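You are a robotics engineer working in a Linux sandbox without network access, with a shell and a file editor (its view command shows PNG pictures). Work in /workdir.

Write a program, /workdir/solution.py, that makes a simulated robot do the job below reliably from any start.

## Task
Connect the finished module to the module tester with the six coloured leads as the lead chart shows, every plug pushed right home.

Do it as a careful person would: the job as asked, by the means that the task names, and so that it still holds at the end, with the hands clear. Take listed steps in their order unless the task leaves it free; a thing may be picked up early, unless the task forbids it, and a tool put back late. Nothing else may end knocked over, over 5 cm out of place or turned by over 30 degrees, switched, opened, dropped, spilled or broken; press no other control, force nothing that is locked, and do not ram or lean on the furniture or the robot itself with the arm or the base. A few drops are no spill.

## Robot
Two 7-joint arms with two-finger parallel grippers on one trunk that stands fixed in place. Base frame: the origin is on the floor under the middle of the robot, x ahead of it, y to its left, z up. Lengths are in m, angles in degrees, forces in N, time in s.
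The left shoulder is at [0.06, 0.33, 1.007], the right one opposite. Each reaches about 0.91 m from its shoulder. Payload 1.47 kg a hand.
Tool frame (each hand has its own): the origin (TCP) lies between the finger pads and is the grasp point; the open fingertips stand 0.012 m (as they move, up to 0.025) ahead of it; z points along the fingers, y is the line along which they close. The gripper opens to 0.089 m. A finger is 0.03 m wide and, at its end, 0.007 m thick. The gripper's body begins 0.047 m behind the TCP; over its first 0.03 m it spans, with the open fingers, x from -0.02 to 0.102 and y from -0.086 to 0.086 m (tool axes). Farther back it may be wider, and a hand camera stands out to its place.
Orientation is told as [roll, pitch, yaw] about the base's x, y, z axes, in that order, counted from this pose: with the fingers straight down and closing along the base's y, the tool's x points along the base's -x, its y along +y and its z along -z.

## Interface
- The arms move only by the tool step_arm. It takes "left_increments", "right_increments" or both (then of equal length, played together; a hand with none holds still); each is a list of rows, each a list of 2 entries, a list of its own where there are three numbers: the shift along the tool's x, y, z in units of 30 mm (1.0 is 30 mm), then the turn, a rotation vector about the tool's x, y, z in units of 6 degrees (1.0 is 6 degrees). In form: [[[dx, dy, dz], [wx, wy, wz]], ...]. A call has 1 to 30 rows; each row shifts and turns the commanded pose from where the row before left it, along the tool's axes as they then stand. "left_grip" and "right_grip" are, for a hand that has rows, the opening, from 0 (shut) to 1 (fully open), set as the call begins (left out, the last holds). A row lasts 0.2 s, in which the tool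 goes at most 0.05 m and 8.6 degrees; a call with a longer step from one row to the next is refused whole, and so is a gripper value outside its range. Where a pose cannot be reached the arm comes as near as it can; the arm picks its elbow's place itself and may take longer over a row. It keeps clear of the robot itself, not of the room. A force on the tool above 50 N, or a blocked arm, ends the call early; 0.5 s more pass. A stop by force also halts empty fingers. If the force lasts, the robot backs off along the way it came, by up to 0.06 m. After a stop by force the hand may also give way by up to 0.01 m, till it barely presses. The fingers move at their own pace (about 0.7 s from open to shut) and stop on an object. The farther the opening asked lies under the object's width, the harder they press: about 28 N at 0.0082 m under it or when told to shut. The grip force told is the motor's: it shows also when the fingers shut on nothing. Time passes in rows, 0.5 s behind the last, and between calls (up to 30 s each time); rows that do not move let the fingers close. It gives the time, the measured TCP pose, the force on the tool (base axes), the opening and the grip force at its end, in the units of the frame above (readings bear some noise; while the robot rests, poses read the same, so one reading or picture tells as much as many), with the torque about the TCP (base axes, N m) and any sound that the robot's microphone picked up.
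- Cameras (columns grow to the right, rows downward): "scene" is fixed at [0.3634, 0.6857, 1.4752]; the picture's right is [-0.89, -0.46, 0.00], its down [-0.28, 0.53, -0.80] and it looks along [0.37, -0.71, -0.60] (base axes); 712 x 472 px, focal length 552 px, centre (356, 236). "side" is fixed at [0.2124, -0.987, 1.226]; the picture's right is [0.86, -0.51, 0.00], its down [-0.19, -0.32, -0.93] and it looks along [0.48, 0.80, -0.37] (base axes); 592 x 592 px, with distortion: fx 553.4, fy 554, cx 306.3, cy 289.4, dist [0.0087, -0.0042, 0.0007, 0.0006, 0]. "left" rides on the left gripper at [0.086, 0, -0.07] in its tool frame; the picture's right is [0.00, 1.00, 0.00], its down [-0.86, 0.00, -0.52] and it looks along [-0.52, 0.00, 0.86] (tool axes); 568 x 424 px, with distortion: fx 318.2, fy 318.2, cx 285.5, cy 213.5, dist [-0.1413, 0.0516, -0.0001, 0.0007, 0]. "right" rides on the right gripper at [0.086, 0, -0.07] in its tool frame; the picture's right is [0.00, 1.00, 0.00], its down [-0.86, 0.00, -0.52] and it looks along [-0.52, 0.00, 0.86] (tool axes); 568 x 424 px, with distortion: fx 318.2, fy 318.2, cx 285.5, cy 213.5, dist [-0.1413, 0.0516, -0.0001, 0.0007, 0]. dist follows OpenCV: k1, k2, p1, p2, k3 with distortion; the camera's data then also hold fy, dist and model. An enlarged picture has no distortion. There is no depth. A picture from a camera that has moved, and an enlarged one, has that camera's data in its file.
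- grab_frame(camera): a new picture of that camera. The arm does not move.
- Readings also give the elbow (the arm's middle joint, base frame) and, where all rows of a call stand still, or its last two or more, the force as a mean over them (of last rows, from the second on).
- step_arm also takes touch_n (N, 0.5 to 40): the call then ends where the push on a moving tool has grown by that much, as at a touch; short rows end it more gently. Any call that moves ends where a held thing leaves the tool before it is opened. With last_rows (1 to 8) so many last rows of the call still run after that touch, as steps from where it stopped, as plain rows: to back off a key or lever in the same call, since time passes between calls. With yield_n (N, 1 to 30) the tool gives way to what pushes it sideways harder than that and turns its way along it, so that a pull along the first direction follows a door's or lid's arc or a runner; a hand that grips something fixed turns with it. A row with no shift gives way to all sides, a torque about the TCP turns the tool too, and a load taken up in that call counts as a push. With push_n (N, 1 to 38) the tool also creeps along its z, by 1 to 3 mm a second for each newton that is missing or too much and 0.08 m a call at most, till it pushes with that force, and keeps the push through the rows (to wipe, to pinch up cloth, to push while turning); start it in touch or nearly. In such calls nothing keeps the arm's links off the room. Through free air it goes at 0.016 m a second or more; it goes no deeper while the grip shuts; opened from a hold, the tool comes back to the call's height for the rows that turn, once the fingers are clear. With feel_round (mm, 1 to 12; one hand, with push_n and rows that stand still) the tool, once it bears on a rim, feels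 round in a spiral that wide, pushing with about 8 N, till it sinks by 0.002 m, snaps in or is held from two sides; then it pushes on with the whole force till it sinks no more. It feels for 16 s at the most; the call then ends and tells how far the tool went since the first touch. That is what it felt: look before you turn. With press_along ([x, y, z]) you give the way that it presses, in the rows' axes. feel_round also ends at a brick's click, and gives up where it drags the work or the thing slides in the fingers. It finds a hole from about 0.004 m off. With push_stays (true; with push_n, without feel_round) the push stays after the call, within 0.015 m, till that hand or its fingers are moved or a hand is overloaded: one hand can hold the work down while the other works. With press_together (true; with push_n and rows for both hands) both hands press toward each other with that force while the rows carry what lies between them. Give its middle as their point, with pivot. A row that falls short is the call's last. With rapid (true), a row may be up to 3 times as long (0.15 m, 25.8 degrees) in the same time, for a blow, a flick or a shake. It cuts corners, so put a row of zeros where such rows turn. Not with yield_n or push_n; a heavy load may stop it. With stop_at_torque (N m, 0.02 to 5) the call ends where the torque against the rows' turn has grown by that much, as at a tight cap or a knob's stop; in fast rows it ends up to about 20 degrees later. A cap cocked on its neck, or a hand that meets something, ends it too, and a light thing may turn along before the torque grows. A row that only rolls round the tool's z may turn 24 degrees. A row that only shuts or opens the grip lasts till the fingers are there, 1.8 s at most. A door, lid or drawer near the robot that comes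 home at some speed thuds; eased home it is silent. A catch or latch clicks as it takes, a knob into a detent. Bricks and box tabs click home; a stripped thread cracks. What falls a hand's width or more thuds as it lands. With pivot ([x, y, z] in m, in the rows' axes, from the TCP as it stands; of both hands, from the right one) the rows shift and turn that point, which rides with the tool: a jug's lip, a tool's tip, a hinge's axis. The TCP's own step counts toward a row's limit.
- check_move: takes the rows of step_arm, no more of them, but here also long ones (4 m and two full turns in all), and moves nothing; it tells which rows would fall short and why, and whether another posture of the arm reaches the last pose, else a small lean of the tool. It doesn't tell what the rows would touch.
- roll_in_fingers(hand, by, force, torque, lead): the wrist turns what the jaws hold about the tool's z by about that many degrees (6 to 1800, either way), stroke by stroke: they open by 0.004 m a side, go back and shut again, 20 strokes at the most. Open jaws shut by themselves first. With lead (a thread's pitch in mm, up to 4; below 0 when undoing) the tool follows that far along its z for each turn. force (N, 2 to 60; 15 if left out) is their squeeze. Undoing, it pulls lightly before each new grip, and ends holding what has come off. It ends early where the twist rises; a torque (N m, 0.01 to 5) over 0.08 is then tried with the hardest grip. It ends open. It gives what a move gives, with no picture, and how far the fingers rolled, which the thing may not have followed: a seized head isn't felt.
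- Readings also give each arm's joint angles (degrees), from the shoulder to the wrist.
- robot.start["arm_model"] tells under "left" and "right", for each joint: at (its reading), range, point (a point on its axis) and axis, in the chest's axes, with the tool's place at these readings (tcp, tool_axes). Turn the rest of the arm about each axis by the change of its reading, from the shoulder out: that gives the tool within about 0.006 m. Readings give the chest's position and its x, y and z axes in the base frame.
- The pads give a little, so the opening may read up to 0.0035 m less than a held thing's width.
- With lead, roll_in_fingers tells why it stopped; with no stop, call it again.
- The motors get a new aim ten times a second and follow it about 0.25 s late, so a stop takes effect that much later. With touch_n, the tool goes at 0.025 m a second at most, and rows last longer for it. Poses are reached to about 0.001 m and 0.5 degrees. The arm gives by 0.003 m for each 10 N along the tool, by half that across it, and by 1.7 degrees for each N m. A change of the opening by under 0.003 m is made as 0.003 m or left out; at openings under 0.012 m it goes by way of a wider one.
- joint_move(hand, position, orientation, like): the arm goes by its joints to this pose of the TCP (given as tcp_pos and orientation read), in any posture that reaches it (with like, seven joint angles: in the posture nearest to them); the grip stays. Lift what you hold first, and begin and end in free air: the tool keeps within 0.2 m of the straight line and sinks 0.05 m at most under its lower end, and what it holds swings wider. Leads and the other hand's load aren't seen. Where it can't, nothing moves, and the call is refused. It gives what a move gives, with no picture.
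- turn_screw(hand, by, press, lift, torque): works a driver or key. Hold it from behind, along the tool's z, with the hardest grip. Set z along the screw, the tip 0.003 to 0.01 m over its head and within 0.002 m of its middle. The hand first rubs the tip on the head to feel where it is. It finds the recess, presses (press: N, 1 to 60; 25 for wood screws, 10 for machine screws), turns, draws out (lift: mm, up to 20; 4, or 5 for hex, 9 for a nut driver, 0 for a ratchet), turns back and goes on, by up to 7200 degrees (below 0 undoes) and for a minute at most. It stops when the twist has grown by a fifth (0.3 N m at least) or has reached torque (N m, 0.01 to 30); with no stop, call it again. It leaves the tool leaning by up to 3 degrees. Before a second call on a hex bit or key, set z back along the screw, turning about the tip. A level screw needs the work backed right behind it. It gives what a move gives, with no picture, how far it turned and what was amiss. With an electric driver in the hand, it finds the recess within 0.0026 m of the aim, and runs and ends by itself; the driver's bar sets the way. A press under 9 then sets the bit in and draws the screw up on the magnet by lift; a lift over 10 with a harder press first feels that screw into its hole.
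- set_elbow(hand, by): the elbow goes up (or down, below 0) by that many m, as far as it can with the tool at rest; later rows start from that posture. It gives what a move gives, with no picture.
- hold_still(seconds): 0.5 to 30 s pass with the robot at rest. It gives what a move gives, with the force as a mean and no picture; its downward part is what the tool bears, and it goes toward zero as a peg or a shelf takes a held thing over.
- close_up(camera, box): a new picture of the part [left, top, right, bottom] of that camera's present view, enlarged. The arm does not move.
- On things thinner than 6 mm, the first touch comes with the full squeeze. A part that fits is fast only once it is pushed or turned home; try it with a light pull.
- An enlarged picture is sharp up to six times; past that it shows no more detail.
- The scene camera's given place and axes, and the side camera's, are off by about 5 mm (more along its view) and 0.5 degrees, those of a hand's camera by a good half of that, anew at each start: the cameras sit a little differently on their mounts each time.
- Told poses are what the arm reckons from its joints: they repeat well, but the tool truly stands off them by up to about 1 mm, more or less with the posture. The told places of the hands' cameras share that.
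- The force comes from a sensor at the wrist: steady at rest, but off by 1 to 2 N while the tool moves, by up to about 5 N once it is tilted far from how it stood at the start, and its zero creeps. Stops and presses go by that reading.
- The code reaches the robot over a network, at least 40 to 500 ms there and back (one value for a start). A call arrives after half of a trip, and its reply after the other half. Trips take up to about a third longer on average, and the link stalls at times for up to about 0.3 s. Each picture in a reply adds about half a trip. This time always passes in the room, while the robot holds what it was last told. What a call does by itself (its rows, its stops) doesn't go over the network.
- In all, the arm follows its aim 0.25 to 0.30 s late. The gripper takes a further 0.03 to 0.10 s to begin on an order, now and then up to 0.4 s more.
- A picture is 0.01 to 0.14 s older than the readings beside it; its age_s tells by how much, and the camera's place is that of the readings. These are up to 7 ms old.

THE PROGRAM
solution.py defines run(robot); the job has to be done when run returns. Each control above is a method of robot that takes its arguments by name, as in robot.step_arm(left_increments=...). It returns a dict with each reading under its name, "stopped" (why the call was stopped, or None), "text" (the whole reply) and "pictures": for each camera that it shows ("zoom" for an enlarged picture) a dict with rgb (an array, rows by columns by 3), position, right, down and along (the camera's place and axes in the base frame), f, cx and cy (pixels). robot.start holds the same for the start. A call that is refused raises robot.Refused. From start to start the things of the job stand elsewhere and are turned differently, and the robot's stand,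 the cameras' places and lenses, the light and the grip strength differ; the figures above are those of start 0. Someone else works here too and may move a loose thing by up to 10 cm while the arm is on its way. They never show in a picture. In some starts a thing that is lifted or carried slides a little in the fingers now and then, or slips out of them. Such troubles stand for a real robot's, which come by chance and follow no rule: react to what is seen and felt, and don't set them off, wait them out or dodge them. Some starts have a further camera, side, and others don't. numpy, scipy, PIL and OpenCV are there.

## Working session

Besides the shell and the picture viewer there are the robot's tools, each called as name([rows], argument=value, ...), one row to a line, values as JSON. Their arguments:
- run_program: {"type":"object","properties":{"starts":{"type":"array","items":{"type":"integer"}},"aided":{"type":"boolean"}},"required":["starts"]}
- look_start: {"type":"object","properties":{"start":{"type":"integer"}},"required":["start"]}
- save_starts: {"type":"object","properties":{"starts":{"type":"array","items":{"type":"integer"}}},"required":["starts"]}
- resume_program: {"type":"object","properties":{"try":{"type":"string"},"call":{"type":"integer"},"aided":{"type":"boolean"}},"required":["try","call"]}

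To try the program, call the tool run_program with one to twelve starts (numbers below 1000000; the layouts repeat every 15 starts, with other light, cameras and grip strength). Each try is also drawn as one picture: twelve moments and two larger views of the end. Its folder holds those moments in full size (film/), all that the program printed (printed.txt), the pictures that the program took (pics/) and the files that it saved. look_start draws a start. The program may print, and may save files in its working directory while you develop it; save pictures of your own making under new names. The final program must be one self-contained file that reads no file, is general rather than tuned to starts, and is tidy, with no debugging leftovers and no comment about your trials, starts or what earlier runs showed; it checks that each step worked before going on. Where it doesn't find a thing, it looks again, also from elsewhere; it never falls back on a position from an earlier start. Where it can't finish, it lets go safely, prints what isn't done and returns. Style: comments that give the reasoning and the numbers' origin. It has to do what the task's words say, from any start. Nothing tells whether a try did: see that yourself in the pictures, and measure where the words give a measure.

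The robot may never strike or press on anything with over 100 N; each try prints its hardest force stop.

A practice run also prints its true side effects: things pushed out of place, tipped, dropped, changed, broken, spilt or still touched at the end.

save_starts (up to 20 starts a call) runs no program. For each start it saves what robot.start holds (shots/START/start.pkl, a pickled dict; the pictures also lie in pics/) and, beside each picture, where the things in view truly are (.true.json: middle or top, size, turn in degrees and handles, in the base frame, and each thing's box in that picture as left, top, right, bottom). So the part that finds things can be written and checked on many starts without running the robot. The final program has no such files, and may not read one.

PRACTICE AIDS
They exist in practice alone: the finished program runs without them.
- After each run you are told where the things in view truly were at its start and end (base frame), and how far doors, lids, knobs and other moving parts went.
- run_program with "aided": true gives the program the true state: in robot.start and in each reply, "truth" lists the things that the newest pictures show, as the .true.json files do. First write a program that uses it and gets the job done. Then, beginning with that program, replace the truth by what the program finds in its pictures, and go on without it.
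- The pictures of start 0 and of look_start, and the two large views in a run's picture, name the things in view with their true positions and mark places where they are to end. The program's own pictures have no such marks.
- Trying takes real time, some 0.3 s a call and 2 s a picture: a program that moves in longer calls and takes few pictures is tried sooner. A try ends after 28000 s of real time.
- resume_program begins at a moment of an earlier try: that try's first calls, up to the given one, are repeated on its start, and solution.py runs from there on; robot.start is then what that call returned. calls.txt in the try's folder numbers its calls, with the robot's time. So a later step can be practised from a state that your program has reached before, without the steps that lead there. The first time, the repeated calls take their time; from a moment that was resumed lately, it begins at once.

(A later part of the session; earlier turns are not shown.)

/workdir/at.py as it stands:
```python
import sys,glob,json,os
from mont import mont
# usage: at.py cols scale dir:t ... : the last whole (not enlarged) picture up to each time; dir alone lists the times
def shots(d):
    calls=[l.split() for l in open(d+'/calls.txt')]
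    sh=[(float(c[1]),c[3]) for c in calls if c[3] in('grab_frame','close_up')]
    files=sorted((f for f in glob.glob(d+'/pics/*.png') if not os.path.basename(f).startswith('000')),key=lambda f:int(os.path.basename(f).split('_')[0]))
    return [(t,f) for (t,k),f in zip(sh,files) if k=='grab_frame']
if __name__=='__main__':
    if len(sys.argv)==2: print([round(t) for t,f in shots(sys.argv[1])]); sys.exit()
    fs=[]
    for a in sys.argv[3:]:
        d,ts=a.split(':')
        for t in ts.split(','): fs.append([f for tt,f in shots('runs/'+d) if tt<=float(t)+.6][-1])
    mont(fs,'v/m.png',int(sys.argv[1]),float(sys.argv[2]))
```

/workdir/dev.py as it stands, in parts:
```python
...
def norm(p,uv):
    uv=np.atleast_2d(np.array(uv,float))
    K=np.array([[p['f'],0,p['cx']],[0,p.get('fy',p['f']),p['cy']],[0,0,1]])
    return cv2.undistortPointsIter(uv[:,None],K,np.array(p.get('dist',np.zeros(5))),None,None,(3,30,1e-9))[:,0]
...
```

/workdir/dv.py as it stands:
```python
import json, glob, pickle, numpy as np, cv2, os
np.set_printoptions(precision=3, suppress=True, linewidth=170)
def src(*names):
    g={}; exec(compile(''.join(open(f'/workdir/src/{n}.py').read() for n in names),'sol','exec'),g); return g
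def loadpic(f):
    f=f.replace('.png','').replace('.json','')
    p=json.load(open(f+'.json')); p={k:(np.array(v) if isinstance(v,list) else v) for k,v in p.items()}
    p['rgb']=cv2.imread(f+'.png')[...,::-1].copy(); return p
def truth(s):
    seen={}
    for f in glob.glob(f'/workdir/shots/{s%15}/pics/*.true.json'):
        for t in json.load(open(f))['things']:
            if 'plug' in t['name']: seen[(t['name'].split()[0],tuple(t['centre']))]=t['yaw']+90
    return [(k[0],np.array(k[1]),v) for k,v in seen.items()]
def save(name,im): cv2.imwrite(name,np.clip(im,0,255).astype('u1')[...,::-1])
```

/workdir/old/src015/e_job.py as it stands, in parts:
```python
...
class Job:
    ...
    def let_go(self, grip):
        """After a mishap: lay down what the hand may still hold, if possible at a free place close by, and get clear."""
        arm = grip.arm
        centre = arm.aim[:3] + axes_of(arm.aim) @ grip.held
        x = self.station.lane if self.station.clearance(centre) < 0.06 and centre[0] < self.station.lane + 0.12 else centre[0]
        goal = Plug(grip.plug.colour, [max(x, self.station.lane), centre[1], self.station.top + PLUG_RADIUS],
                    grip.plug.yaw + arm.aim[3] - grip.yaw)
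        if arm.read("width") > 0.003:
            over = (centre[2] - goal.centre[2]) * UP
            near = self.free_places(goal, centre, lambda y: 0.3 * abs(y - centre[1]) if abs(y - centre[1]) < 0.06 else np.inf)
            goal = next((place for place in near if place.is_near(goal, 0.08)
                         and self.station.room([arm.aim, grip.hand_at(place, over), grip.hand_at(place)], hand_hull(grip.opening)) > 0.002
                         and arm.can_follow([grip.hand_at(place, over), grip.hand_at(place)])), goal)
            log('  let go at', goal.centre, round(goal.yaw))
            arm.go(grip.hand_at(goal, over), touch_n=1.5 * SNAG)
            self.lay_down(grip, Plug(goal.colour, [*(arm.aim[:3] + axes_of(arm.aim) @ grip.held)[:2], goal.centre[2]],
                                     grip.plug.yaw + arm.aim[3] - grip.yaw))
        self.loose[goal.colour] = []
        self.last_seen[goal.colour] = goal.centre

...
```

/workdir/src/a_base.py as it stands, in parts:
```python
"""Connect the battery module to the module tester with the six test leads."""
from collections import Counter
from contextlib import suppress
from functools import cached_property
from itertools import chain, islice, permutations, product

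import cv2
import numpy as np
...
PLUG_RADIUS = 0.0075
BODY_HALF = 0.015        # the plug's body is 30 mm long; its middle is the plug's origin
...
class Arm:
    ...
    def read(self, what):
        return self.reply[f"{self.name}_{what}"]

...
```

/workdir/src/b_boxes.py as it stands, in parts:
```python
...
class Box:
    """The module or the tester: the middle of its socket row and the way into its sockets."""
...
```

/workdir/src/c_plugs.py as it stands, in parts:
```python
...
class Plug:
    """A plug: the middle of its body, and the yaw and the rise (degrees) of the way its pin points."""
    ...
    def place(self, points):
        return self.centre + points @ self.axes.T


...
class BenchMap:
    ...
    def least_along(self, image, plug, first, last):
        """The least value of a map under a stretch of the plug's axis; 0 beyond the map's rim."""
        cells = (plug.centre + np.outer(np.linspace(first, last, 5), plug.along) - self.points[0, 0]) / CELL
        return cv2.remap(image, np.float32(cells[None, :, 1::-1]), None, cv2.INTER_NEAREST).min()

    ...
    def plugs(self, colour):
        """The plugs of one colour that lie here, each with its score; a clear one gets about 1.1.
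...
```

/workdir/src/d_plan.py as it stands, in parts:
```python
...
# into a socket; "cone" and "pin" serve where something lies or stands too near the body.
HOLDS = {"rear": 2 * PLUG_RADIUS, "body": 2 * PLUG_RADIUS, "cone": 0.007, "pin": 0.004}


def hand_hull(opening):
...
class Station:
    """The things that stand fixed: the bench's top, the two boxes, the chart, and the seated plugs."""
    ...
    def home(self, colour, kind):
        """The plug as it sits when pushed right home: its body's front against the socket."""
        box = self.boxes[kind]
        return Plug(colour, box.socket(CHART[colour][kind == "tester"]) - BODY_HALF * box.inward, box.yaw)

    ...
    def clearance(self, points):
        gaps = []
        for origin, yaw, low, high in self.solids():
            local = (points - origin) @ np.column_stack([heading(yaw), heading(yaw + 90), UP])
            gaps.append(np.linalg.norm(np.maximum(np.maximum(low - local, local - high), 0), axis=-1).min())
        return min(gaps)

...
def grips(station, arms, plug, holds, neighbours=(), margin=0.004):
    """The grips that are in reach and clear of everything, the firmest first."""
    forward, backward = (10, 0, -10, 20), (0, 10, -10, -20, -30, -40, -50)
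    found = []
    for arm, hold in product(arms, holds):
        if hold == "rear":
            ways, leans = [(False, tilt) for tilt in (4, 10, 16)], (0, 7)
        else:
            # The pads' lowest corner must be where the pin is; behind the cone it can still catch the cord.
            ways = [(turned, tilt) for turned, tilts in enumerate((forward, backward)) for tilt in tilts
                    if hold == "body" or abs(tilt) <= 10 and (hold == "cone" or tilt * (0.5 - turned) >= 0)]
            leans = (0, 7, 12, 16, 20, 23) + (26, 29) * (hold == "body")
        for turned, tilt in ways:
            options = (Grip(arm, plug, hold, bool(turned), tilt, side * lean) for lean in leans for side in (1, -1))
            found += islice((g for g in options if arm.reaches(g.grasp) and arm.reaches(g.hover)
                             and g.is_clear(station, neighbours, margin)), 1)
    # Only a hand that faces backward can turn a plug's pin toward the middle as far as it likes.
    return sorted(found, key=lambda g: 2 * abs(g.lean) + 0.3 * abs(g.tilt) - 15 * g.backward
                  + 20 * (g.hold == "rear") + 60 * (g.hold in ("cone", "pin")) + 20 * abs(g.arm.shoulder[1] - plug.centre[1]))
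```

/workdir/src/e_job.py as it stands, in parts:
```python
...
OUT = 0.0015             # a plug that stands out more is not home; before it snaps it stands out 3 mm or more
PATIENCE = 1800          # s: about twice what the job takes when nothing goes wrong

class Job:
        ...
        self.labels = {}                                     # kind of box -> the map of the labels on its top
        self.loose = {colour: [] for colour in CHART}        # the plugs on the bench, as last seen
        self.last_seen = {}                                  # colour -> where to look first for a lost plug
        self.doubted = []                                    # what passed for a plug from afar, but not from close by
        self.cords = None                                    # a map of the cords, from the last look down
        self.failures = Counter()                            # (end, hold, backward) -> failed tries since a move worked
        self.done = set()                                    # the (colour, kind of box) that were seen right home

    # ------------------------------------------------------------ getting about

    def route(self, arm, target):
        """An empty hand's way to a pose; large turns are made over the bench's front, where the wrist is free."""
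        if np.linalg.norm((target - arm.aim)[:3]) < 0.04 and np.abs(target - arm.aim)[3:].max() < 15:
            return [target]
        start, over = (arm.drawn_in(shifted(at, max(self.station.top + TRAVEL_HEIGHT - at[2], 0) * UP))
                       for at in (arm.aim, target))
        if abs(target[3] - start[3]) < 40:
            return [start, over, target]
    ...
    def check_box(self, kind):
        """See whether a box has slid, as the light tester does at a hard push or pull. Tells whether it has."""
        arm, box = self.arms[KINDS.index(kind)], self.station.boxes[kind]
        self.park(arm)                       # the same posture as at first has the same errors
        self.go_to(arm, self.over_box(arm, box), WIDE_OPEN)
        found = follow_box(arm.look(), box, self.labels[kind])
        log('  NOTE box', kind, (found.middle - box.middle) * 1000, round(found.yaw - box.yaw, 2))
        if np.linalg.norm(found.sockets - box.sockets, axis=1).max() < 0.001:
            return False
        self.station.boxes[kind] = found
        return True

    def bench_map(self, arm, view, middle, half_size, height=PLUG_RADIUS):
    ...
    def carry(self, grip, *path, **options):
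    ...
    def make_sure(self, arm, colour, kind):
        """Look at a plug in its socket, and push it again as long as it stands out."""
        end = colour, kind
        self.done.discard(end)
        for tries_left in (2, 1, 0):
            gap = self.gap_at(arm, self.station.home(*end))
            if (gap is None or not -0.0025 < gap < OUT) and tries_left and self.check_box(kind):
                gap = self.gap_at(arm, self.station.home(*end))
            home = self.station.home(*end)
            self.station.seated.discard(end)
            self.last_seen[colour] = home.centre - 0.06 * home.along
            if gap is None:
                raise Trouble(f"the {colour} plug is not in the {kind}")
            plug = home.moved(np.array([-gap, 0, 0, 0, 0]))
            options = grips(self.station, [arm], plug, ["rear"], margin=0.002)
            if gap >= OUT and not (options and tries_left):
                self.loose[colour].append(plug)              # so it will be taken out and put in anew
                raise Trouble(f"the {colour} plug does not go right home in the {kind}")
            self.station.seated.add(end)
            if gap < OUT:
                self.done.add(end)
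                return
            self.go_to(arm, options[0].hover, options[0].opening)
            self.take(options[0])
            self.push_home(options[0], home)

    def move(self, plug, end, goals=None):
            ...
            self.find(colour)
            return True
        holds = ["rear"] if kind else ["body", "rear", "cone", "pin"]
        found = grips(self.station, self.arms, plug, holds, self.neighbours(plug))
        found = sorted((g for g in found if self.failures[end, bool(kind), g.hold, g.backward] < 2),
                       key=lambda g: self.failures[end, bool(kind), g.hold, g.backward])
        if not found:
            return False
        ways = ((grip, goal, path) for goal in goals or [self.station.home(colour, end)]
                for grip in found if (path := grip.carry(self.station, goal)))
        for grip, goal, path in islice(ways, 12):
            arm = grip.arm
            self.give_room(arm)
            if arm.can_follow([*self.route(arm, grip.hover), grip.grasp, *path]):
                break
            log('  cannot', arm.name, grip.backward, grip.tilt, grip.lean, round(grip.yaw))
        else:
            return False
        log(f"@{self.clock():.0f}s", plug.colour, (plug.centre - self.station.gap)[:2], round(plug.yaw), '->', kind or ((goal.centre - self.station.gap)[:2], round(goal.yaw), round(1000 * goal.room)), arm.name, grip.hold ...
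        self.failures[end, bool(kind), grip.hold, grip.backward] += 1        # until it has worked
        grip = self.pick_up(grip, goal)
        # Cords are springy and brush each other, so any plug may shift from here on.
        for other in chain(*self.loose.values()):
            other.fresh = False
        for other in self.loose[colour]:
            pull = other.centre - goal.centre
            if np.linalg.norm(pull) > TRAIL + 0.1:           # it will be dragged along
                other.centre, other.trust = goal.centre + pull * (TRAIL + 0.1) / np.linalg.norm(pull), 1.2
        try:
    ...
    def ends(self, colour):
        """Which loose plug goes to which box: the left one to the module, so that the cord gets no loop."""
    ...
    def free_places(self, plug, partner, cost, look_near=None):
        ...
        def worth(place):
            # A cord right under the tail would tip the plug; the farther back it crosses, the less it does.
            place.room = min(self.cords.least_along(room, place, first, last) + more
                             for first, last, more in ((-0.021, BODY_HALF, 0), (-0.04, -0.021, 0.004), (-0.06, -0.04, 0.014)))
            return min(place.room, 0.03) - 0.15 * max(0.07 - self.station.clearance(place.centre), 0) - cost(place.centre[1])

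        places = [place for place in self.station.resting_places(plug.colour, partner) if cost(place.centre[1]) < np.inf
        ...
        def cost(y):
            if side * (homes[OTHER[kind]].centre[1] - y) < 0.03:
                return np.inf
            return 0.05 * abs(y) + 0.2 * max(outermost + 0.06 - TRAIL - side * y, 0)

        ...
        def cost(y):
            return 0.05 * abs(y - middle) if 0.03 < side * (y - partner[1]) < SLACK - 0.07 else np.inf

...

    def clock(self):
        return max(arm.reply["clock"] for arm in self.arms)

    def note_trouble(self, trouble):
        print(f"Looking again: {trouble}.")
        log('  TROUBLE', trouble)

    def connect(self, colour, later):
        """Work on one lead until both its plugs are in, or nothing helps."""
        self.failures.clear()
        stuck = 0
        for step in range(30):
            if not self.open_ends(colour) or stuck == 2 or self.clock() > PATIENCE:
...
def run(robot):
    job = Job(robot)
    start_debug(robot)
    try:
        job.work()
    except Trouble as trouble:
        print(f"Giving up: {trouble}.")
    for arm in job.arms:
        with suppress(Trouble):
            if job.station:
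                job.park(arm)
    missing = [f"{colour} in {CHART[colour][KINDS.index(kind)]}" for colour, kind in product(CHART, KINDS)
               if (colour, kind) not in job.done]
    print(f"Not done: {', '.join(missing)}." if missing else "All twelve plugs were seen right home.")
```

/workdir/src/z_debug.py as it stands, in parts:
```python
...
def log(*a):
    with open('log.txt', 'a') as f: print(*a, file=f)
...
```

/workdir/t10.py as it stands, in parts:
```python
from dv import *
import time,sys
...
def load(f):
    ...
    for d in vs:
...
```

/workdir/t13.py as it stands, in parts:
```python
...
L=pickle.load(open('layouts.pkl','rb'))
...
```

View /workdir/v/m.png

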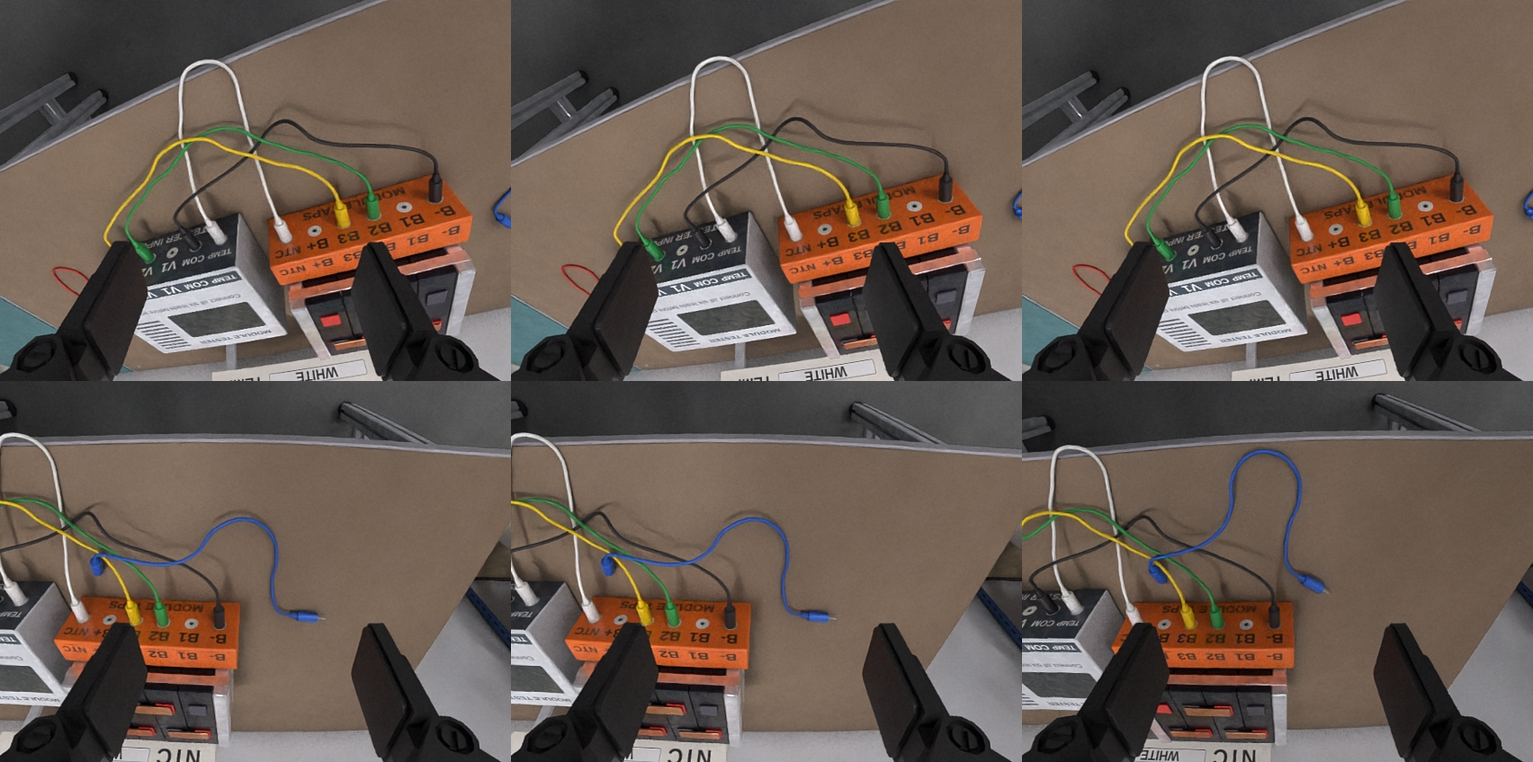

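```bash
cd /workdir && cat t11.py; echo ------; cat t12.py; echo -----; cat t13.py; python -c "
import pickle; L=pickle.load(open('layouts.pkl','rb')); print(type(L)); print(L[6] if not isinstance(L,list) else L[6])"
```

```text
from t10 import *
for f in sorted(glob.glob('runs/013*/d*_hand*.pkl')):
    (view,),e,t=load(f); t0=time.time(); p,q=place_held_plug(view,e)
    tr=f"true rise {t['tilt']-90-e.rise:.0f}" if t else ''
    print(f[9:-4],f'rise {p.rise-e.rise:.1f} q {q:.2f}',((p.centre-e.centre)@e.axes*1000).round(1),tr,f'{time.time()-t0:.1f}s')
------
from dv import *
from at import shots
import sys,time
G=src('a_base','b_boxes','c_plugs','d_plan','e_job'); globals().update(G)
class R: start=pickle.load(open('shots/0/start.pkl','rb'))
L=pickle.load(open('layouts.pkl','rb')); tiles=[]
W,B,Gr,Y,Bl='white','black','green','yellow','blue'
for d,t,done,colour in (('013_start19',680,(W,B),Gr),('013_start19',816,(W,B,Gr),Y),('013_start19',1669,(W,B,Gr,Y),Bl),('013_start19',1976,(W,B,Gr,Y,Bl),'red'),('013_start17',674,(W,B),Gr),('013_start17',981,(W,B,Gr),Y),('013_start17',1734,(W,B,Gr,Y),Bl),('013_start17',1858,(W,B,Gr,Y,Bl),'red')):
    job=Job(R); s=int(d.split('start')[1])%15
    st=job.station=Station(*[Box(k,*v) for k,v in L[s][0].items()]); st.seated={(c,k) for c in done for k in KINDS}
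    f=[f for tt,f in shots('runs/'+d) if tt<=float(t)+.6][-1]; pic=loadpic(f); v=View(pic,np.zeros(6))
    x,y=np.meshgrid(np.arange(.53,.62,.004),st.gap[1]+np.arange(-.1,.1,.004)); v.bench_tint=np.median(tint_and_light(v.sample(v.project(np.stack([x,y,x*0+.74],-1))))[0].reshape(-1,2),0)
    arm=job.arms[0]; arm.aim=pose([0,0,5],0,0)
    job.cords=job.bench_map(arm,v,st.gap-[.09,0,0],0.2,0.025); job.look_down=lambda p:None
    side=1 if colour in(Y,Bl) else -1; kind='tester' if side>0 else 'module'
    ends={kind:Plug(colour,st.gap+[.1,side*.32,-.04],0),OTHER[kind]:Plug(colour,st.gap+[.1,side*.38,-.04],0)}
    got=[]; job.move=lambda p,k,places:got.extend(islice(places,3)) or True
    t0=time.time(); job.hand_over(kind,ends,{k:st.home(colour,k) for k in KINDS}); print(d,t,colour,[((p.centre-st.gap)[:2],round(p.yaw),round(p.room*1000)) for p in got],round(time.time()-t0,1))
    c=job.cords; im=v.sample(v.project(c.points)).astype('u1').copy(); im[c.room_for(colour)<0.001]//=3
    for k,p in enumerate(got):
        a,b=[tuple(int(q) for q in ((p.centre+s*p.along-c.points[0,0])/CELL)[1::-1]) for s in(-.021,.031)]; cv2.line(im,a,b,(255,0,255),3 if k==0 else 1)
    tiles.append(im[::-1,::-1][:400,:400])
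save('v/m.png',np.vstack([np.hstack(tiles[:4]),np.hstack(tiles[4:])]))
-----
from dv import *
from at import shots
import time
globals().update(src('a_base','b_boxes','c_plugs','d_plan'))
L=pickle.load(open('layouts.pkl','rb'))
st=Station(*[Box(k,*v) for k,v in L[6][0].items()])
sh=dict((round(t),f) for t,f in shots('runs/015_start6'))
ims=[]
for kind,t0,ts in (('tester',47,(320,1610,1656,1720,1966)),('module',27,(1610,1987))):
    box=st.boxes[kind]; v=View(loadpic(sh[t0]),np.zeros(6)); ref=lid_map(v,box); ims.append(ref)
    for d in ((0.01,0.02,7),(-0.04,0.03,-20),(0.0004,0,0.3)):
        t=time.time(); b=follow_box(v,Box(kind,box.middle+[d[0],d[1],0],box.yaw+d[2]),ref); print(kind,(b.middle-box.middle)*1000,b.yaw-box.yaw,round(time.time()-t,2))
save('v/m1.png',cv2.resize(np.dstack([np.vstack(ims)]*3),None,fx=3,fy=3))
class A:
    def read(s,w): return 0.089
tiles=[]
for run,t,c in (('015_start6',1610,'blue'),('015_start6',908,'yellow'),('015_start4',1411,'blue'),('015_start13',1517,'red')):
    s=int(run.split('start')[1]); st=Station(*[Box(k,*v) for k,v in L[s][0].items()])
    f=[f for tt,f in shots('runs/'+run) if tt<=t+.6][-1]
    v=View(loadpic(f),np.zeros(6))
    b=st.boxes['module']; back,across=np.meshgrid(np.arange(0.02,0.12,0.004),np.arange(-0.2,0.0,0.004))
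    patch=b.middle-back[...,None]*b.inward+across[...,None]*b.left-SOCKET_HEIGHT*UP
    v.bench_tint=np.median(tint_and_light(v.sample(v.project(patch)))[0],axis=(0,1))
    a=A(); a.aim=np.array([0,0,5,0,0,0.])
    m=BenchMap(v,st.hidden(v,a),np.array([st.lane,st.gap[1]+0.04,st.top+0.025]),0.2)
    im=v.sample(v.project(m.points)); r=m.room_for(c)
    tiles.append(np.vstack([im[::-1,::-1],np.dstack([np.clip(r/0.03,0,1)*255]*3)[::-1,::-1]]))
save('v/m.png',np.hstack(tiles))
<class 'dict'>
({'module': (array([0.71837879, 0.20493136, 0.78469195]), np.float64(-1.3637587198226706)), 'tester': (array([ 0.68857886, -0.0651245 ,  0.78431422]), np.float64(0.02553570841516076))}, {'black': [(array([0.56876241, 0.13771401, 0.7475499 ]), np.float64(-111.40413879013737)), (array([0.61970477, 0.11773051, 0.74760093]), np.float64(-108.60084451835998))], 'blue': [(array([0.82148603, 0.47364162, 0.74743835]), np.float64(37.30591431712556)), (array([0.85528933, 0.42906066, 0.74741633]), np.float64(37.427925852845505))], 'green': [(array([ 0.81628273, -0.28417015,  0.74739066]), np.float64(-0.5324571236714355)), (array([ 0.81545772, -0.2286528 ,  0.74741594]), np.float64(0.2938810920573234))], 'yellow': [(array([0.74945076, 0.39339227, 0.74724101]), np.float64(0.30284902316270035)), (array([0.74841659, 0.4466463 , 0.74726818]), np.float64(-1.5037530964862045))], 'red': [(array([ 0.90985855, -0.33888722,  0.74745567]), np.float64(-34.57093420769737)), (array([ 0.87852514, -0.38531717,  0.74748139]), np.float64(-34.43691093240339))], 'white': [(array([ 0.61626379, -0.00544789,  0.74728073]), np.float64(83.95019591280465)), (array([ 5.60349076e-01, -3.38023758e-04,  7.47231868e-01]), np.float64(84.98636984975543))]})
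```

```bash
cd /workdir && cat dv.py; cat > t14.py <<'E'
from dv import *
import sys,time
G=src('a_base','b_boxes','c_plugs','d_plan','e_job'); globals().update(G)
class R: start=pickle.load(open('shots/0/start.pkl','rb'))
L=pickle.load(open('layouts.pkl','rb'))
for s in sorted(L):
    job=Job(R); st=job.station=Station(*[Box(k,*v) for k,v in L[s][0].items()])
    job.loose={c:[Plug(c,*p) for p in ps] for c,ps in L[s][1].items()}
    print('layout',s,'gap',st.gap[:2].round(3))
    for c in ('green','yellow','blue','red'):
        out=[]
        if len(job.loose[c])<2: print('   ',c,'missing'); continue
        for kind,p in job.ends(c).items():
            gs=grips(st,job.arms,p,['body','rear','cone','pin'],[q for q in job.loose[c] if q is not p])
            out.append(f"{kind[0]} {(p.centre-st.gap)[:2].round(2)} {p.yaw:.0f}: "+' '.join(f"{g.arm.name[0]}{g.hold[0]}{'B' if g.backward else 'F'}{g.tilt}/{g.lean}" for g in gs[:3])+f" n{len(gs)}")
        print('   ',c,' || '.join(out))
E
python t14.py
```

```text
import json, glob, pickle, numpy as np, cv2, os
np.set_printoptions(precision=3, suppress=True, linewidth=170)
def src(*names):
    g={}; exec(compile(''.join(open(f'/workdir/src/{n}.py').read() for n in names),'sol','exec'),g); return g
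def loadpic(f):
    f=f.replace('.png','').replace('.json','')
    p=json.load(open(f+'.json')); p={k:(np.array(v) if isinstance(v,list) else v) for k,v in p.items()}
    p['rgb']=cv2.imread(f+'.png')[...,::-1].copy(); return p
def truth(s):
    seen={}
    for f in glob.glob(f'/workdir/shots/{s%15}/pics/*.true.json'):
        for t in json.load(open(f))['things']:
            if 'plug' in t['name']: seen[(t['name'].split()[0],tuple(t['centre']))]=t['yaw']+90
    return [(k[0],np.array(k[1]),v) for k,v in seen.items()]
def save(name,im): cv2.imwrite(name,np.clip(im,0,255).astype('u1')[...,::-1])
layout 0 gap [ 0.683 -0.131]
    green m [ 0.05 -0.29] -12: rbB0/-26 rbB-10/-26 rbB-20/-26 n9 || t [ 0.04 -0.34] -14: rbB0/0 rbB-10/0 rbB-20/0 n20
    yellow m [0.05 0.37] -1: lbB0/0 lbB-10/0 lbB-20/0 n22 || t [0.05 0.32] -2: lbB0/0 lbB-10/0 lbB-20/0 n22
    blue m [0.23 0.44] -27: lbB-50/0 lbB-40/-12 lbB-30/-29 n3 || t [0.2  0.39] -28: lbB-40/0 lbB-50/0 lbB-30/-7 n3
    red m [ 0.15 -0.39] 10: rbB-30/0 rbB-40/0 rbB-50/0 n7 || t [ 0.16 -0.45] 10: rbB-40/0 rbB-50/0 rbB-30/7 n7
layout 1 gap [ 0.699 -0.031]
    green m [ 0.12 -0.3 ] 14: rbB-40/-16 rbB-50/-16 rbB-30/-20 n5 || t [ 0.14 -0.35] 12: rbB-20/0 rbB-30/0 rbB-40/0 n8
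    yellow m [0.1  0.39] 6: lbB-10/0 lbB-20/0 lbB-30/0 n13 || t [0.11 0.33] 4: lbB-10/0 lbB-20/0 lbB-30/0 n13
    blue m [0.07 0.5 ] -12: lbB-10/0 lbB-20/0 lbB-30/0 n20 || t [0.05 0.45] -12: lbB0/0 lbB-10/0 lbB-20/0 n24
    red m [ 0.05 -0.39] 8: rbB0/0 rbB-10/0 rbB-20/0 n24 || t [ 0.06 -0.44] 12: rbB-10/0 rbB-20/0 rbB-30/0 n24
layout 2 gap [ 0.681 -0.036]
    green m [ 0.13 -0.29] -11: rbB-10/-26 rbB-20/-26 rbB-30/-29 n5 || t [ 0.11 -0.34] -13: rbB-10/0 rbB-20/0 rbB-30/0 n14
    yellow m [0.11 0.36] -11: lbB-10/0 lbB-20/0 lbB-30/0 n16 || t [0.09 0.3 ] -12: lbB-30/7 lbB-40/7 lbB-10/12 n12
    blue m [0.2  0.39] -28: lbB-40/0 lbB-50/0 lbB-30/-12 n7 || t [0.18 0.34] -28: lbB-30/0 lbB-40/0 lbB-50/0 n7
    red m [ 0.01 -0.38] -29: rbB0/0 rbB10/0 rbB-10/0 n24 || t [-0.02 -0.43] -30: rbB0/0 rbB10/0 rbB-10/0 n24
layout 3 gap [ 0.66  -0.035]
    green m [ 0.14 -0.29] -17: rbB0/-26 rbB-10/-26 rbB-20/-26 n9 || t [ 0.12 -0.34] -17: rbB-10/0 rbB-20/0 rbB-30/0 n18
    yellow m [0.08 0.35] 4: lbB0/0 lbB-10/0 lbB-20/0 n20 || t [0.1 0.3] 4: lbB0/16 lbB-10/16 lbB-20/16 n17
    blue m [0.2  0.36] 3: lbB-30/0 lbB-40/0 lbB-50/0 n3 || t [0.2  0.31] 3: lbB-30/7 lbB-40/12 lbB-50/12 n3
    red m [ 0.03 -0.4 ] 17: rbB0/0 rbB10/0 rbB-10/0 n24 || t [ 0.05 -0.46] 16: rbB0/0 rbB-10/0 rbB-20/0 n24
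layout 4 gap [ 0.674 -0.019]
    green m [ 0.14 -0.32] 5: rbB-40/-12 rbB-20/-16 rbB-50/-12 n7 || t [ 0.15 -0.37] 6: rbB-20/0 rbB-30/0 rbB-40/0 n9
    yellow m [0.12 0.38] 1: lbB-10/0 lbB-20/0 lbB-30/0 n13 || t [0.13 0.32] -0: lbB-10/0 lbB-20/0 lbB-30/0 n13
    blue m [0.01 0.43] 32: lbB0/0 lbB10/0 lbB-10/0 n24 || t [0.04 0.39] 31: lbB0/0 lbB10/0 lbB-10/0 n24
    red m [ 0.17 -0.43] -8: rbB-30/0 rbB-40/0 rbB-50/0 n3 || t [ 0.16 -0.48] -8: rbB-30/0 rbB-40/0 rbB-50/0 n3
layout 5 gap [0.707 0.02 ]
    green m [-0.  -0.3] 5: rbB-40/0 rbB-50/0 rbB-10/-7 n24 || t [ 0.01 -0.38] -7: rbB0/0 rbB10/0 rbB-10/0 n24
    yellow m [0.06 0.36] -8: lbB0/0 lbB-10/0 lbB-20/0 n20 || t [0.05 0.31] -12: lbB-10/0 lbB-20/0 lbB-30/0 n20
    blue m [0.07 0.49] 21: lbB-10/0 lbB-20/0 lbB-30/0 n13 || t [0.09 0.44] 19: lbB-10/0 lbB-20/0 lbB-30/0 n13
    red m [ 0.09 -0.41] -8: rbB-10/0 rbB-20/0 rbB-30/0 n13 || t [ 0.09 -0.47] -9: rbB-10/0 rbB-20/0 rbB-30/0 n13
layout 6 gap [0.702 0.07 ]
    green m [ 0.11 -0.3 ] 0: rbB-20/-20 rbB-30/-20 rbB-40/-20 n7 || t [ 0.11 -0.35] -1: rbB-20/0 rbB-30/0 rbB-40/0 n11
    yellow m [0.05 0.38] -2: lbB0/0 lbB-10/0 lbB-20/0 n20 || t [0.05 0.32] 0: lbB0/0 lbB-10/0 lbB-20/0 n20
    blue m [0.12 0.4 ] 37: lbB-20/0 lbB-30/0 lbB-40/0 n12 || t [0.15 0.36] 37: lbB-30/0 lbB-40/7 lbB-20/12 n7
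    red m [ 0.21 -0.41] -35: rbB-50/-7 rbB-40/-16 rbB-30/-26 n3 || t [ 0.18 -0.46] -34: rbB-40/0 rbB-50/0 rbB-30/-7 n7
layout 7 gap [ 0.686 -0.035]
    green m [ 0.09 -0.29] -4: rbB-10/-20 rbB-20/-23 rbB-30/-23 n13 || t [ 0.09 -0.35] -3: rbB-10/0 rbB-20/0 rbB-30/0 n16
    yellow m [-0.    0.37] -16: lbB0/0 lbB10/0 lbB-10/0 n24 || t [-0.02  0.32] -11: lbB0/0 lbB-10/0 lbB-20/0 n24
    blue m [0.2  0.37] 27: lbB-40/0 lbB-50/7 lbB-30/12 n3 || t [0.23 0.32] 26: lbB-40/23 lbB-30/29 n2
    red m [ 0.01 -0.39] 11: rbB0/0 rbB10/0 rbB-10/0 n24 || t [ 0.02 -0.45] 8: rbB0/0 rbB-10/0 rbB-20/0 n24
layout 8 gap [0.672 0.068]
    green m [ 0.24 -0.29] 9: rbB-50/-20 n1 || t [ 0.25 -0.34] 10: rbB-50/0 n1
    yellow m [0.03 0.34] 6: lbB0/0 lbB10/0 lbB-10/0 n24 || t [0.04 0.28] 7: lbB0/26 lbB10/26 lbB-10/26 n18
    blue m [-0.03  0.46] 22: lbB0/0 lbB10/0 lbB-10/0 n24 || t [-0.01  0.41] 21: lbB0/0 lbB10/0 lbB-10/0 n24
    red m [ 0.03 -0.4 ] 27: rbB0/0 rbB10/0 rbB-10/0 n24 || t [ 0.05 -0.45] 27: rbB0/0 rbB10/0 rbB-10/0 n24
layout 9 gap [ 0.681 -0.034]
    green m [-0.02 -0.29] 5: rbB0/0 rbB-10/0 rbB-20/0 n24 || t [-0.02 -0.34] 4: rbB0/0 rbB10/0 rbB-10/0 n24
    yellow m [0.19 0.38] 33: lbB-40/0 lbB-30/7 lbB-50/12 n7 || t [0.22 0.33] 34: lbB-30/23 lbB-40/23 n2
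    blue m [0.18 0.49] 14: lbB-30/0 lbB-40/0 lbB-50/0 n3 || t [0.2  0.44] 13: lbB-30/0 lbB-40/0 lbB-50/0 n3
    red m [ 0.2  -0.32] 12: rbB-30/0 rbB-40/0 rbB-50/0 n3 || t [ 0.21 -0.37] 12: rbB-40/0 rbB-50/0 rbB-30/23 n3
layout 10 gap [ 0.683 -0.08 ]
    green m [ 0.16 -0.3 ] -13: rbB-20/-16 rbB-30/-16 rbB-40/-20 n7 || t [ 0.14 -0.36] -15: rbB-20/0 rbB-30/0 rbB-40/0 n8
    yellow m [0.19 0.35] -26: lbB-30/0 lbB-40/0 lbB-50/0 n5 || t [0.16 0.3 ] -27: lbB-30/0 lbB-40/0 lbB-50/0 n3
    blue m [0.1  0.48] 7: lbB-10/0 lbB-20/0 lbB-30/0 n14 || t [0.1  0.43] 4: lbB-10/0 lbB-20/0 lbB-30/0 n14
    red m [ 0.08 -0.41] -24: rbB-10/0 rbB-20/0 rbB-30/0 n18 || t [ 0.06 -0.46] -24: rbB0/0 rbB-10/0 rbB-20/0 n18
layout 11 gap [ 0.677 -0.024]
    green m [-0.03 -0.3 ] 36: rbB-10/0 rbB-20/0 rbB-30/0 n17 || t [ 0.   -0.34] 37: rbB-10/0 rbB-20/0 rbB-30/0 n23
    yellow m [0.16 0.35] -19: lbB-20/0 lbB-30/0 lbB-40/0 n8 || t [0.14 0.29] -20: lbB-30/12 lbB-40/12 lbB-50/12 n5
    blue m [0.17 0.47] 21: lbB-20/0 lbB-30/0 lbB-40/0 n8 || t [0.18 0.42] 19: lbB-30/0 lbB-40/0 lbB-50/0 n7
    red m [ 0.2  -0.36] -26: rbB-40/0 rbB-30/-7 rbB-50/-7 n5 || t [ 0.18 -0.41] -28: rbB-30/0 rbB-40/0 rbB-50/0 n7
layout 12 gap [ 0.68  -0.039]
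    green m [ 0.16 -0.32] 16: rbB-20/0 rbB-30/0 rbB-40/0 n8 || t [ 0.17 -0.37] 16: rbB-30/0 rbB-40/0 rbB-50/0 n7
    yellow m [-0.    0.37] -4: lbB0/0 lbB10/0 lbB-10/0 n24 || t [-0.01  0.31] -4: lbB0/0 lbB-10/0 lbB-20/0 n24
    blue m [-0.   0.5] 3: lbB0/0 lbB10/0 lbB-10/0 n24 || t [-0.    0.44] 1: lbB0/0 lbB10/0 lbB-10/0 n24
    red m [ 0.04 -0.41] 8: rbB0/0 rbB-10/0 rbB-20/0 n24 || t [ 0.05 -0.46] 8: rbB0/0 rbB-10/0 rbB-20/0 n24
layout 13 gap [ 0.694 -0.138]
    green m [ 0.08 -0.29] 3: rbB-20/-26 rbB-30/-29 rbB-40/-29 n6 || t [ 0.08 -0.34] 3: rbB-10/0 rbB-20/0 rbB-30/0 n16
    yellow m [-0.02  0.36] 28: lbB0/0 lbB10/0 lbB-10/0 n27 || t [0.01 0.31] 29: lbB10/7 lbB0/12 lbF-10/-7 n23
    blue m [0.2  0.45] -1: lbB-40/0 lbB-50/0 n2 || t [0.2 0.4] -2: lbB-40/0 lbB-50/0 n2
    red m [ 0.1  -0.41] 19: rbB-20/0 rbB-30/0 rbB-40/0 n17 || t [ 0.12 -0.46] 18: rbB-30/0 rbB-40/0 rbB-50/0 n9
layout 14 gap [0.669 0.067]
    green m [ 0.19 -0.32] 12: rbB-30/0 rbB-40/0 rbB-50/0 n3 || t [ 0.21 -0.38] 13: rbB-30/0 rbB-40/0 rbB-50/0 n3
    yellow m [0.11 0.36] 10: lbB-10/0 lbB-20/0 lbB-30/0 n16 || t [0.12 0.31] 10: lbB-10/12 lbB-20/12 lbB-30/12 n13
    blue m [0.11 0.46] -13: lbB-10/0 lbB-20/0 lbB-30/0 n18 || t [0.09 0.4 ] -14: lbB-10/0 lbB-20/0 lbB-30/0 n24
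    red m [ 0.04 -0.44] 23: rbB0/0 rbB10/0 rbB-10/0 n24 || t [ 0.06 -0.49] 22: rbB0/0 rbB-10/0 rbB-20/0 n24
```

```bash
cd /workdir && cp -r src old/src017 && python - <<'E'
import re
def sub(f,a,b):
    t=open(f).read(); assert t.count(a)==1,(f,a,t.count(a)); open(f,'w').write(t.replace(a,b))
E_,D_,A_='src/e_job.py','src/d_plan.py','src/a_base.py'
sub(A_,'"""Connect the battery module to the module tester with the six test leads."""\n','''"""Connect the battery module to the module tester with the six test leads.

The hands' cameras measure the two boxes and find the plugs. Lead by lead, each plug is taken from
above, laid nearer first if need be, felt into its socket, pushed until it snaps, and then looked at.
Cords spring and drag, so every plug is looked at afresh before it is taken.
"""
''')
sub(D_,'''            leans = (0, 7, 12, 16, 20, 23) + (26, 29) * (hold == "body")
''','''            # Leaning fingers slide off the cone's taper.
            leans = (0, 7) + (12, 16, 20, 23) * (hold != "cone") + (26, 29) * (hold == "body")
''')
sub(D_,'''HOLDS = {"rear": 2 * PLUG_RADIUS, "body": 2 * PLUG_RADIUS, "cone": 0.007, "pin": 0.004}
''','''HOLDS = {"rear": 2 * PLUG_RADIUS, "body": 2 * PLUG_RADIUS, "cone": 0.007, "pin": 0.004}
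FIRM = ("rear", "body")
''')
sub(D_,'''    return sorted(found, key=lambda g: 2 * abs(g.lean) + 0.3 * abs(g.tilt) - 15 * g.backward
                  + 20 * (g.hold == "rear") + 60 * (g.hold in ("cone", "pin")) + 20 * abs(g.arm.shoulder[1] - plug.centre[1]))''',
'''    return sorted(found, key=lambda g: 2 * abs(g.lean) + 0.3 * abs(g.tilt) - 15 * g.backward + 20 * (g.hold == "rear")
                  + 60 * (g.hold not in FIRM) + 20 * abs(g.arm.shoulder[1] - plug.centre[1]))''')
sub(E_,'''        ways = ((grip, goal, path) for goal in goals or [self.station.home(colour, end)]
                for grip in found if (path := grip.carry(self.station, goal)))
''','''        # A firm grip is worth more than the very best place.
        goals = goals or iter([self.station.home(colour, end)])
        best = sorted(product(islice(goals, 4), found), key=lambda pair: pair[1].hold not in FIRM)
        pairs = chain(best, ((goal, grip) for goal in goals for grip in found))
        ways = ((grip, goal, path) for goal, grip in pairs if (path := grip.carry(self.station, goal)))
''')
sub(E_,"round(goal.yaw), round(1000 * goal.room))","round(goal.yaw))")
sub(E_,'''            place.room = min(self.cords.least_along(room, place, first, last) + more
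                             for first, last, more in ((-0.021, BODY_HALF, 0), (-0.04, -0.021, 0.004), (-0.06, -0.04, 0.014)))
            return min(place.room, 0.03) - 0.15 * max(0.07 - self.station.clearance(place.centre), 0) - cost(place.centre[1])
''','''            stretches = (-0.021, BODY_HALF, 0), (-0.04, -0.021, 0.004), (-0.06, -0.04, 0.014)
            free = min(self.cords.least_along(room, place, first, last) + more for first, last, more in stretches)
            hemmed = max(0.07 - self.station.clearance(place.centre), 0)
            return min(free, 0.03) - 0.15 * hemmed - cost(place.centre[1])
''')
sub(E_,"PATIENCE = 1800          # s: about twice what the job takes when nothing goes wrong","PATIENCE = 3600          # s: well over twice what the job takes, at some 20 moves of 70 s")
sub(E_,'''    def clock(self):
        return max(arm.reply["clock"] for arm in self.arms)

    def note_trouble(self, trouble):
        print(f"Looking again: {trouble}.")
        log('  TROUBLE', trouble)

''','')
sub(E_,'''    # ------------------------------------------------------------ getting about
''','''    def clock(self):
        return max(arm.reply["clock"] for arm in self.arms)

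    def tell(self, news):
        print(f"{self.clock():5.0f} s  {news}")

    def note_trouble(self, trouble):
        self.tell(f"Looking again: {trouble}.")
        log('  TROUBLE', trouble)

    # ------------------------------------------------------------ getting about
''')
sub(E_,'''        self.failures[end, bool(kind), grip.hold, grip.backward] += 1        # until it has worked
''','''        self.tell(f"The {arm.name} hand takes the {colour} plug for the {end} by its {grip.hold}, to "
                  + ("plug it in." if kind else f"lay it at {goal.centre[:2].round(3)}."))
        self.failures[end, bool(kind), grip.hold, grip.backward] += 1        # until it has worked
''')
sub(E_,'''                self.done.add(end)
                return
''','''                self.done.add(end)
                return
            self.tell(f"The {colour} plug stands {1000 * gap:.1f} mm out of the {kind}: pushing it again.")
''')
sub(E_,'''        self.station.boxes[kind] = found
        return True
''','''        self.tell(f"The {kind} has slid by {1000 * np.linalg.norm(found.middle - box.middle):.0f} mm.")
        self.station.boxes[kind] = found
        return True
''')
sub(E_,'''        print(f"Giving up: {trouble}.")''','''        job.tell(f"Giving up: {trouble}.")''')
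sub(E_,'''    print(f"Not done:''','''    job.tell(f"Not done:''')
E
cat > mk.sh <<'E'
# sh mk.sh [debug]
if [ "$1" = debug ]; then cat src/a_base.py src/b_boxes.py src/c_plugs.py src/d_plan.py src/e_job.py src/z_debug.py > solution.py
else cat src/a_base.py src/b_boxes.py src/c_plugs.py src/d_plan.py src/e_job.py | grep -Ev '^\s*(log|draw|start_debug)\(' > solution.py; fi
python -m pyflakes solution.py 2>/dev/null; python -c "import solution"
E
sh mk.sh; wc solution.py; grep -nE 'log\(|draw\(|true\(|extra\(|debug' solution.py; awk 'length>120{print FNR": "length": "$0}' solution.py; python --version; python -m pyflakes --version
```

```text
 1554 10472 84628 solution.py
419:    logs = np.log(rgb + 5)
361: 121:     for turn, tilt, back, over in ((0, 30, 0.09, 0.06), (25, 18, 0.06, 0.08), (50, 25, 0.10, 0.085), (5, 5, 0.05, 0.10)):
876: 123:         drawn = next((shift for shift in draws if station.room([shifted(self.grasp, shift)], self.hull()) > 0.005), 0 * UP)
1048: 125:         self.go_to(arm, arm.drawn_in(pose([*(place - 0.08 * heading(yaw))[:2], self.station.top + 0.24], yaw, 8)), WIDE_OPEN)
1102: 121:         expected = Plug(grip.plug.colour, arm.aim[:3] + axes_of(arm.aim) @ grip.held, arm.aim[3], arm.aim[4] - grip.tilt)
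1157: 133:         if short < 0.0065 and max(0.002, (grip.thickness - 0.003) * (grip.hold != "cone")) < arm.grip(0.0) < grip.thickness + 0.0015:
1177: 121:             path = other.backward == grip.backward and abs(other.yaw - grip.yaw) < 45 and other.carry(self.station, goal)
1400: 123:                     right[1] - 0.045 < p.centre[1] < left[1] + 0.045 and p.centre[0] < left[0] for p in self.loose[other]):
1423: 127:         outermost = max(side * self.station.home(*end).centre[1] for end in self.station.seated or [(ends[kind].colour, kind)])
1431: 122:         return self.move(ends[kind], kind, (place for place in islice(places, 30) if self.is_handy(place, homes[kind]))) \
1435: 125:         """Lay a plug where it can be taken for its socket: on its own side of the other end, and within the cord's reach."""
1456: 126:             return np.linalg.norm(other.centre - homes[kind].centre) * (side * (other.centre - homes[kind].centre)[1] > 0.015)
1503: 121:         order = [min(CHART, key=lambda c: np.linalg.norm(np.subtract(*[self.station.home(c, k).centre for k in KINDS])))]
Python 3.13.15
python3.13: No module named pyflakes
```

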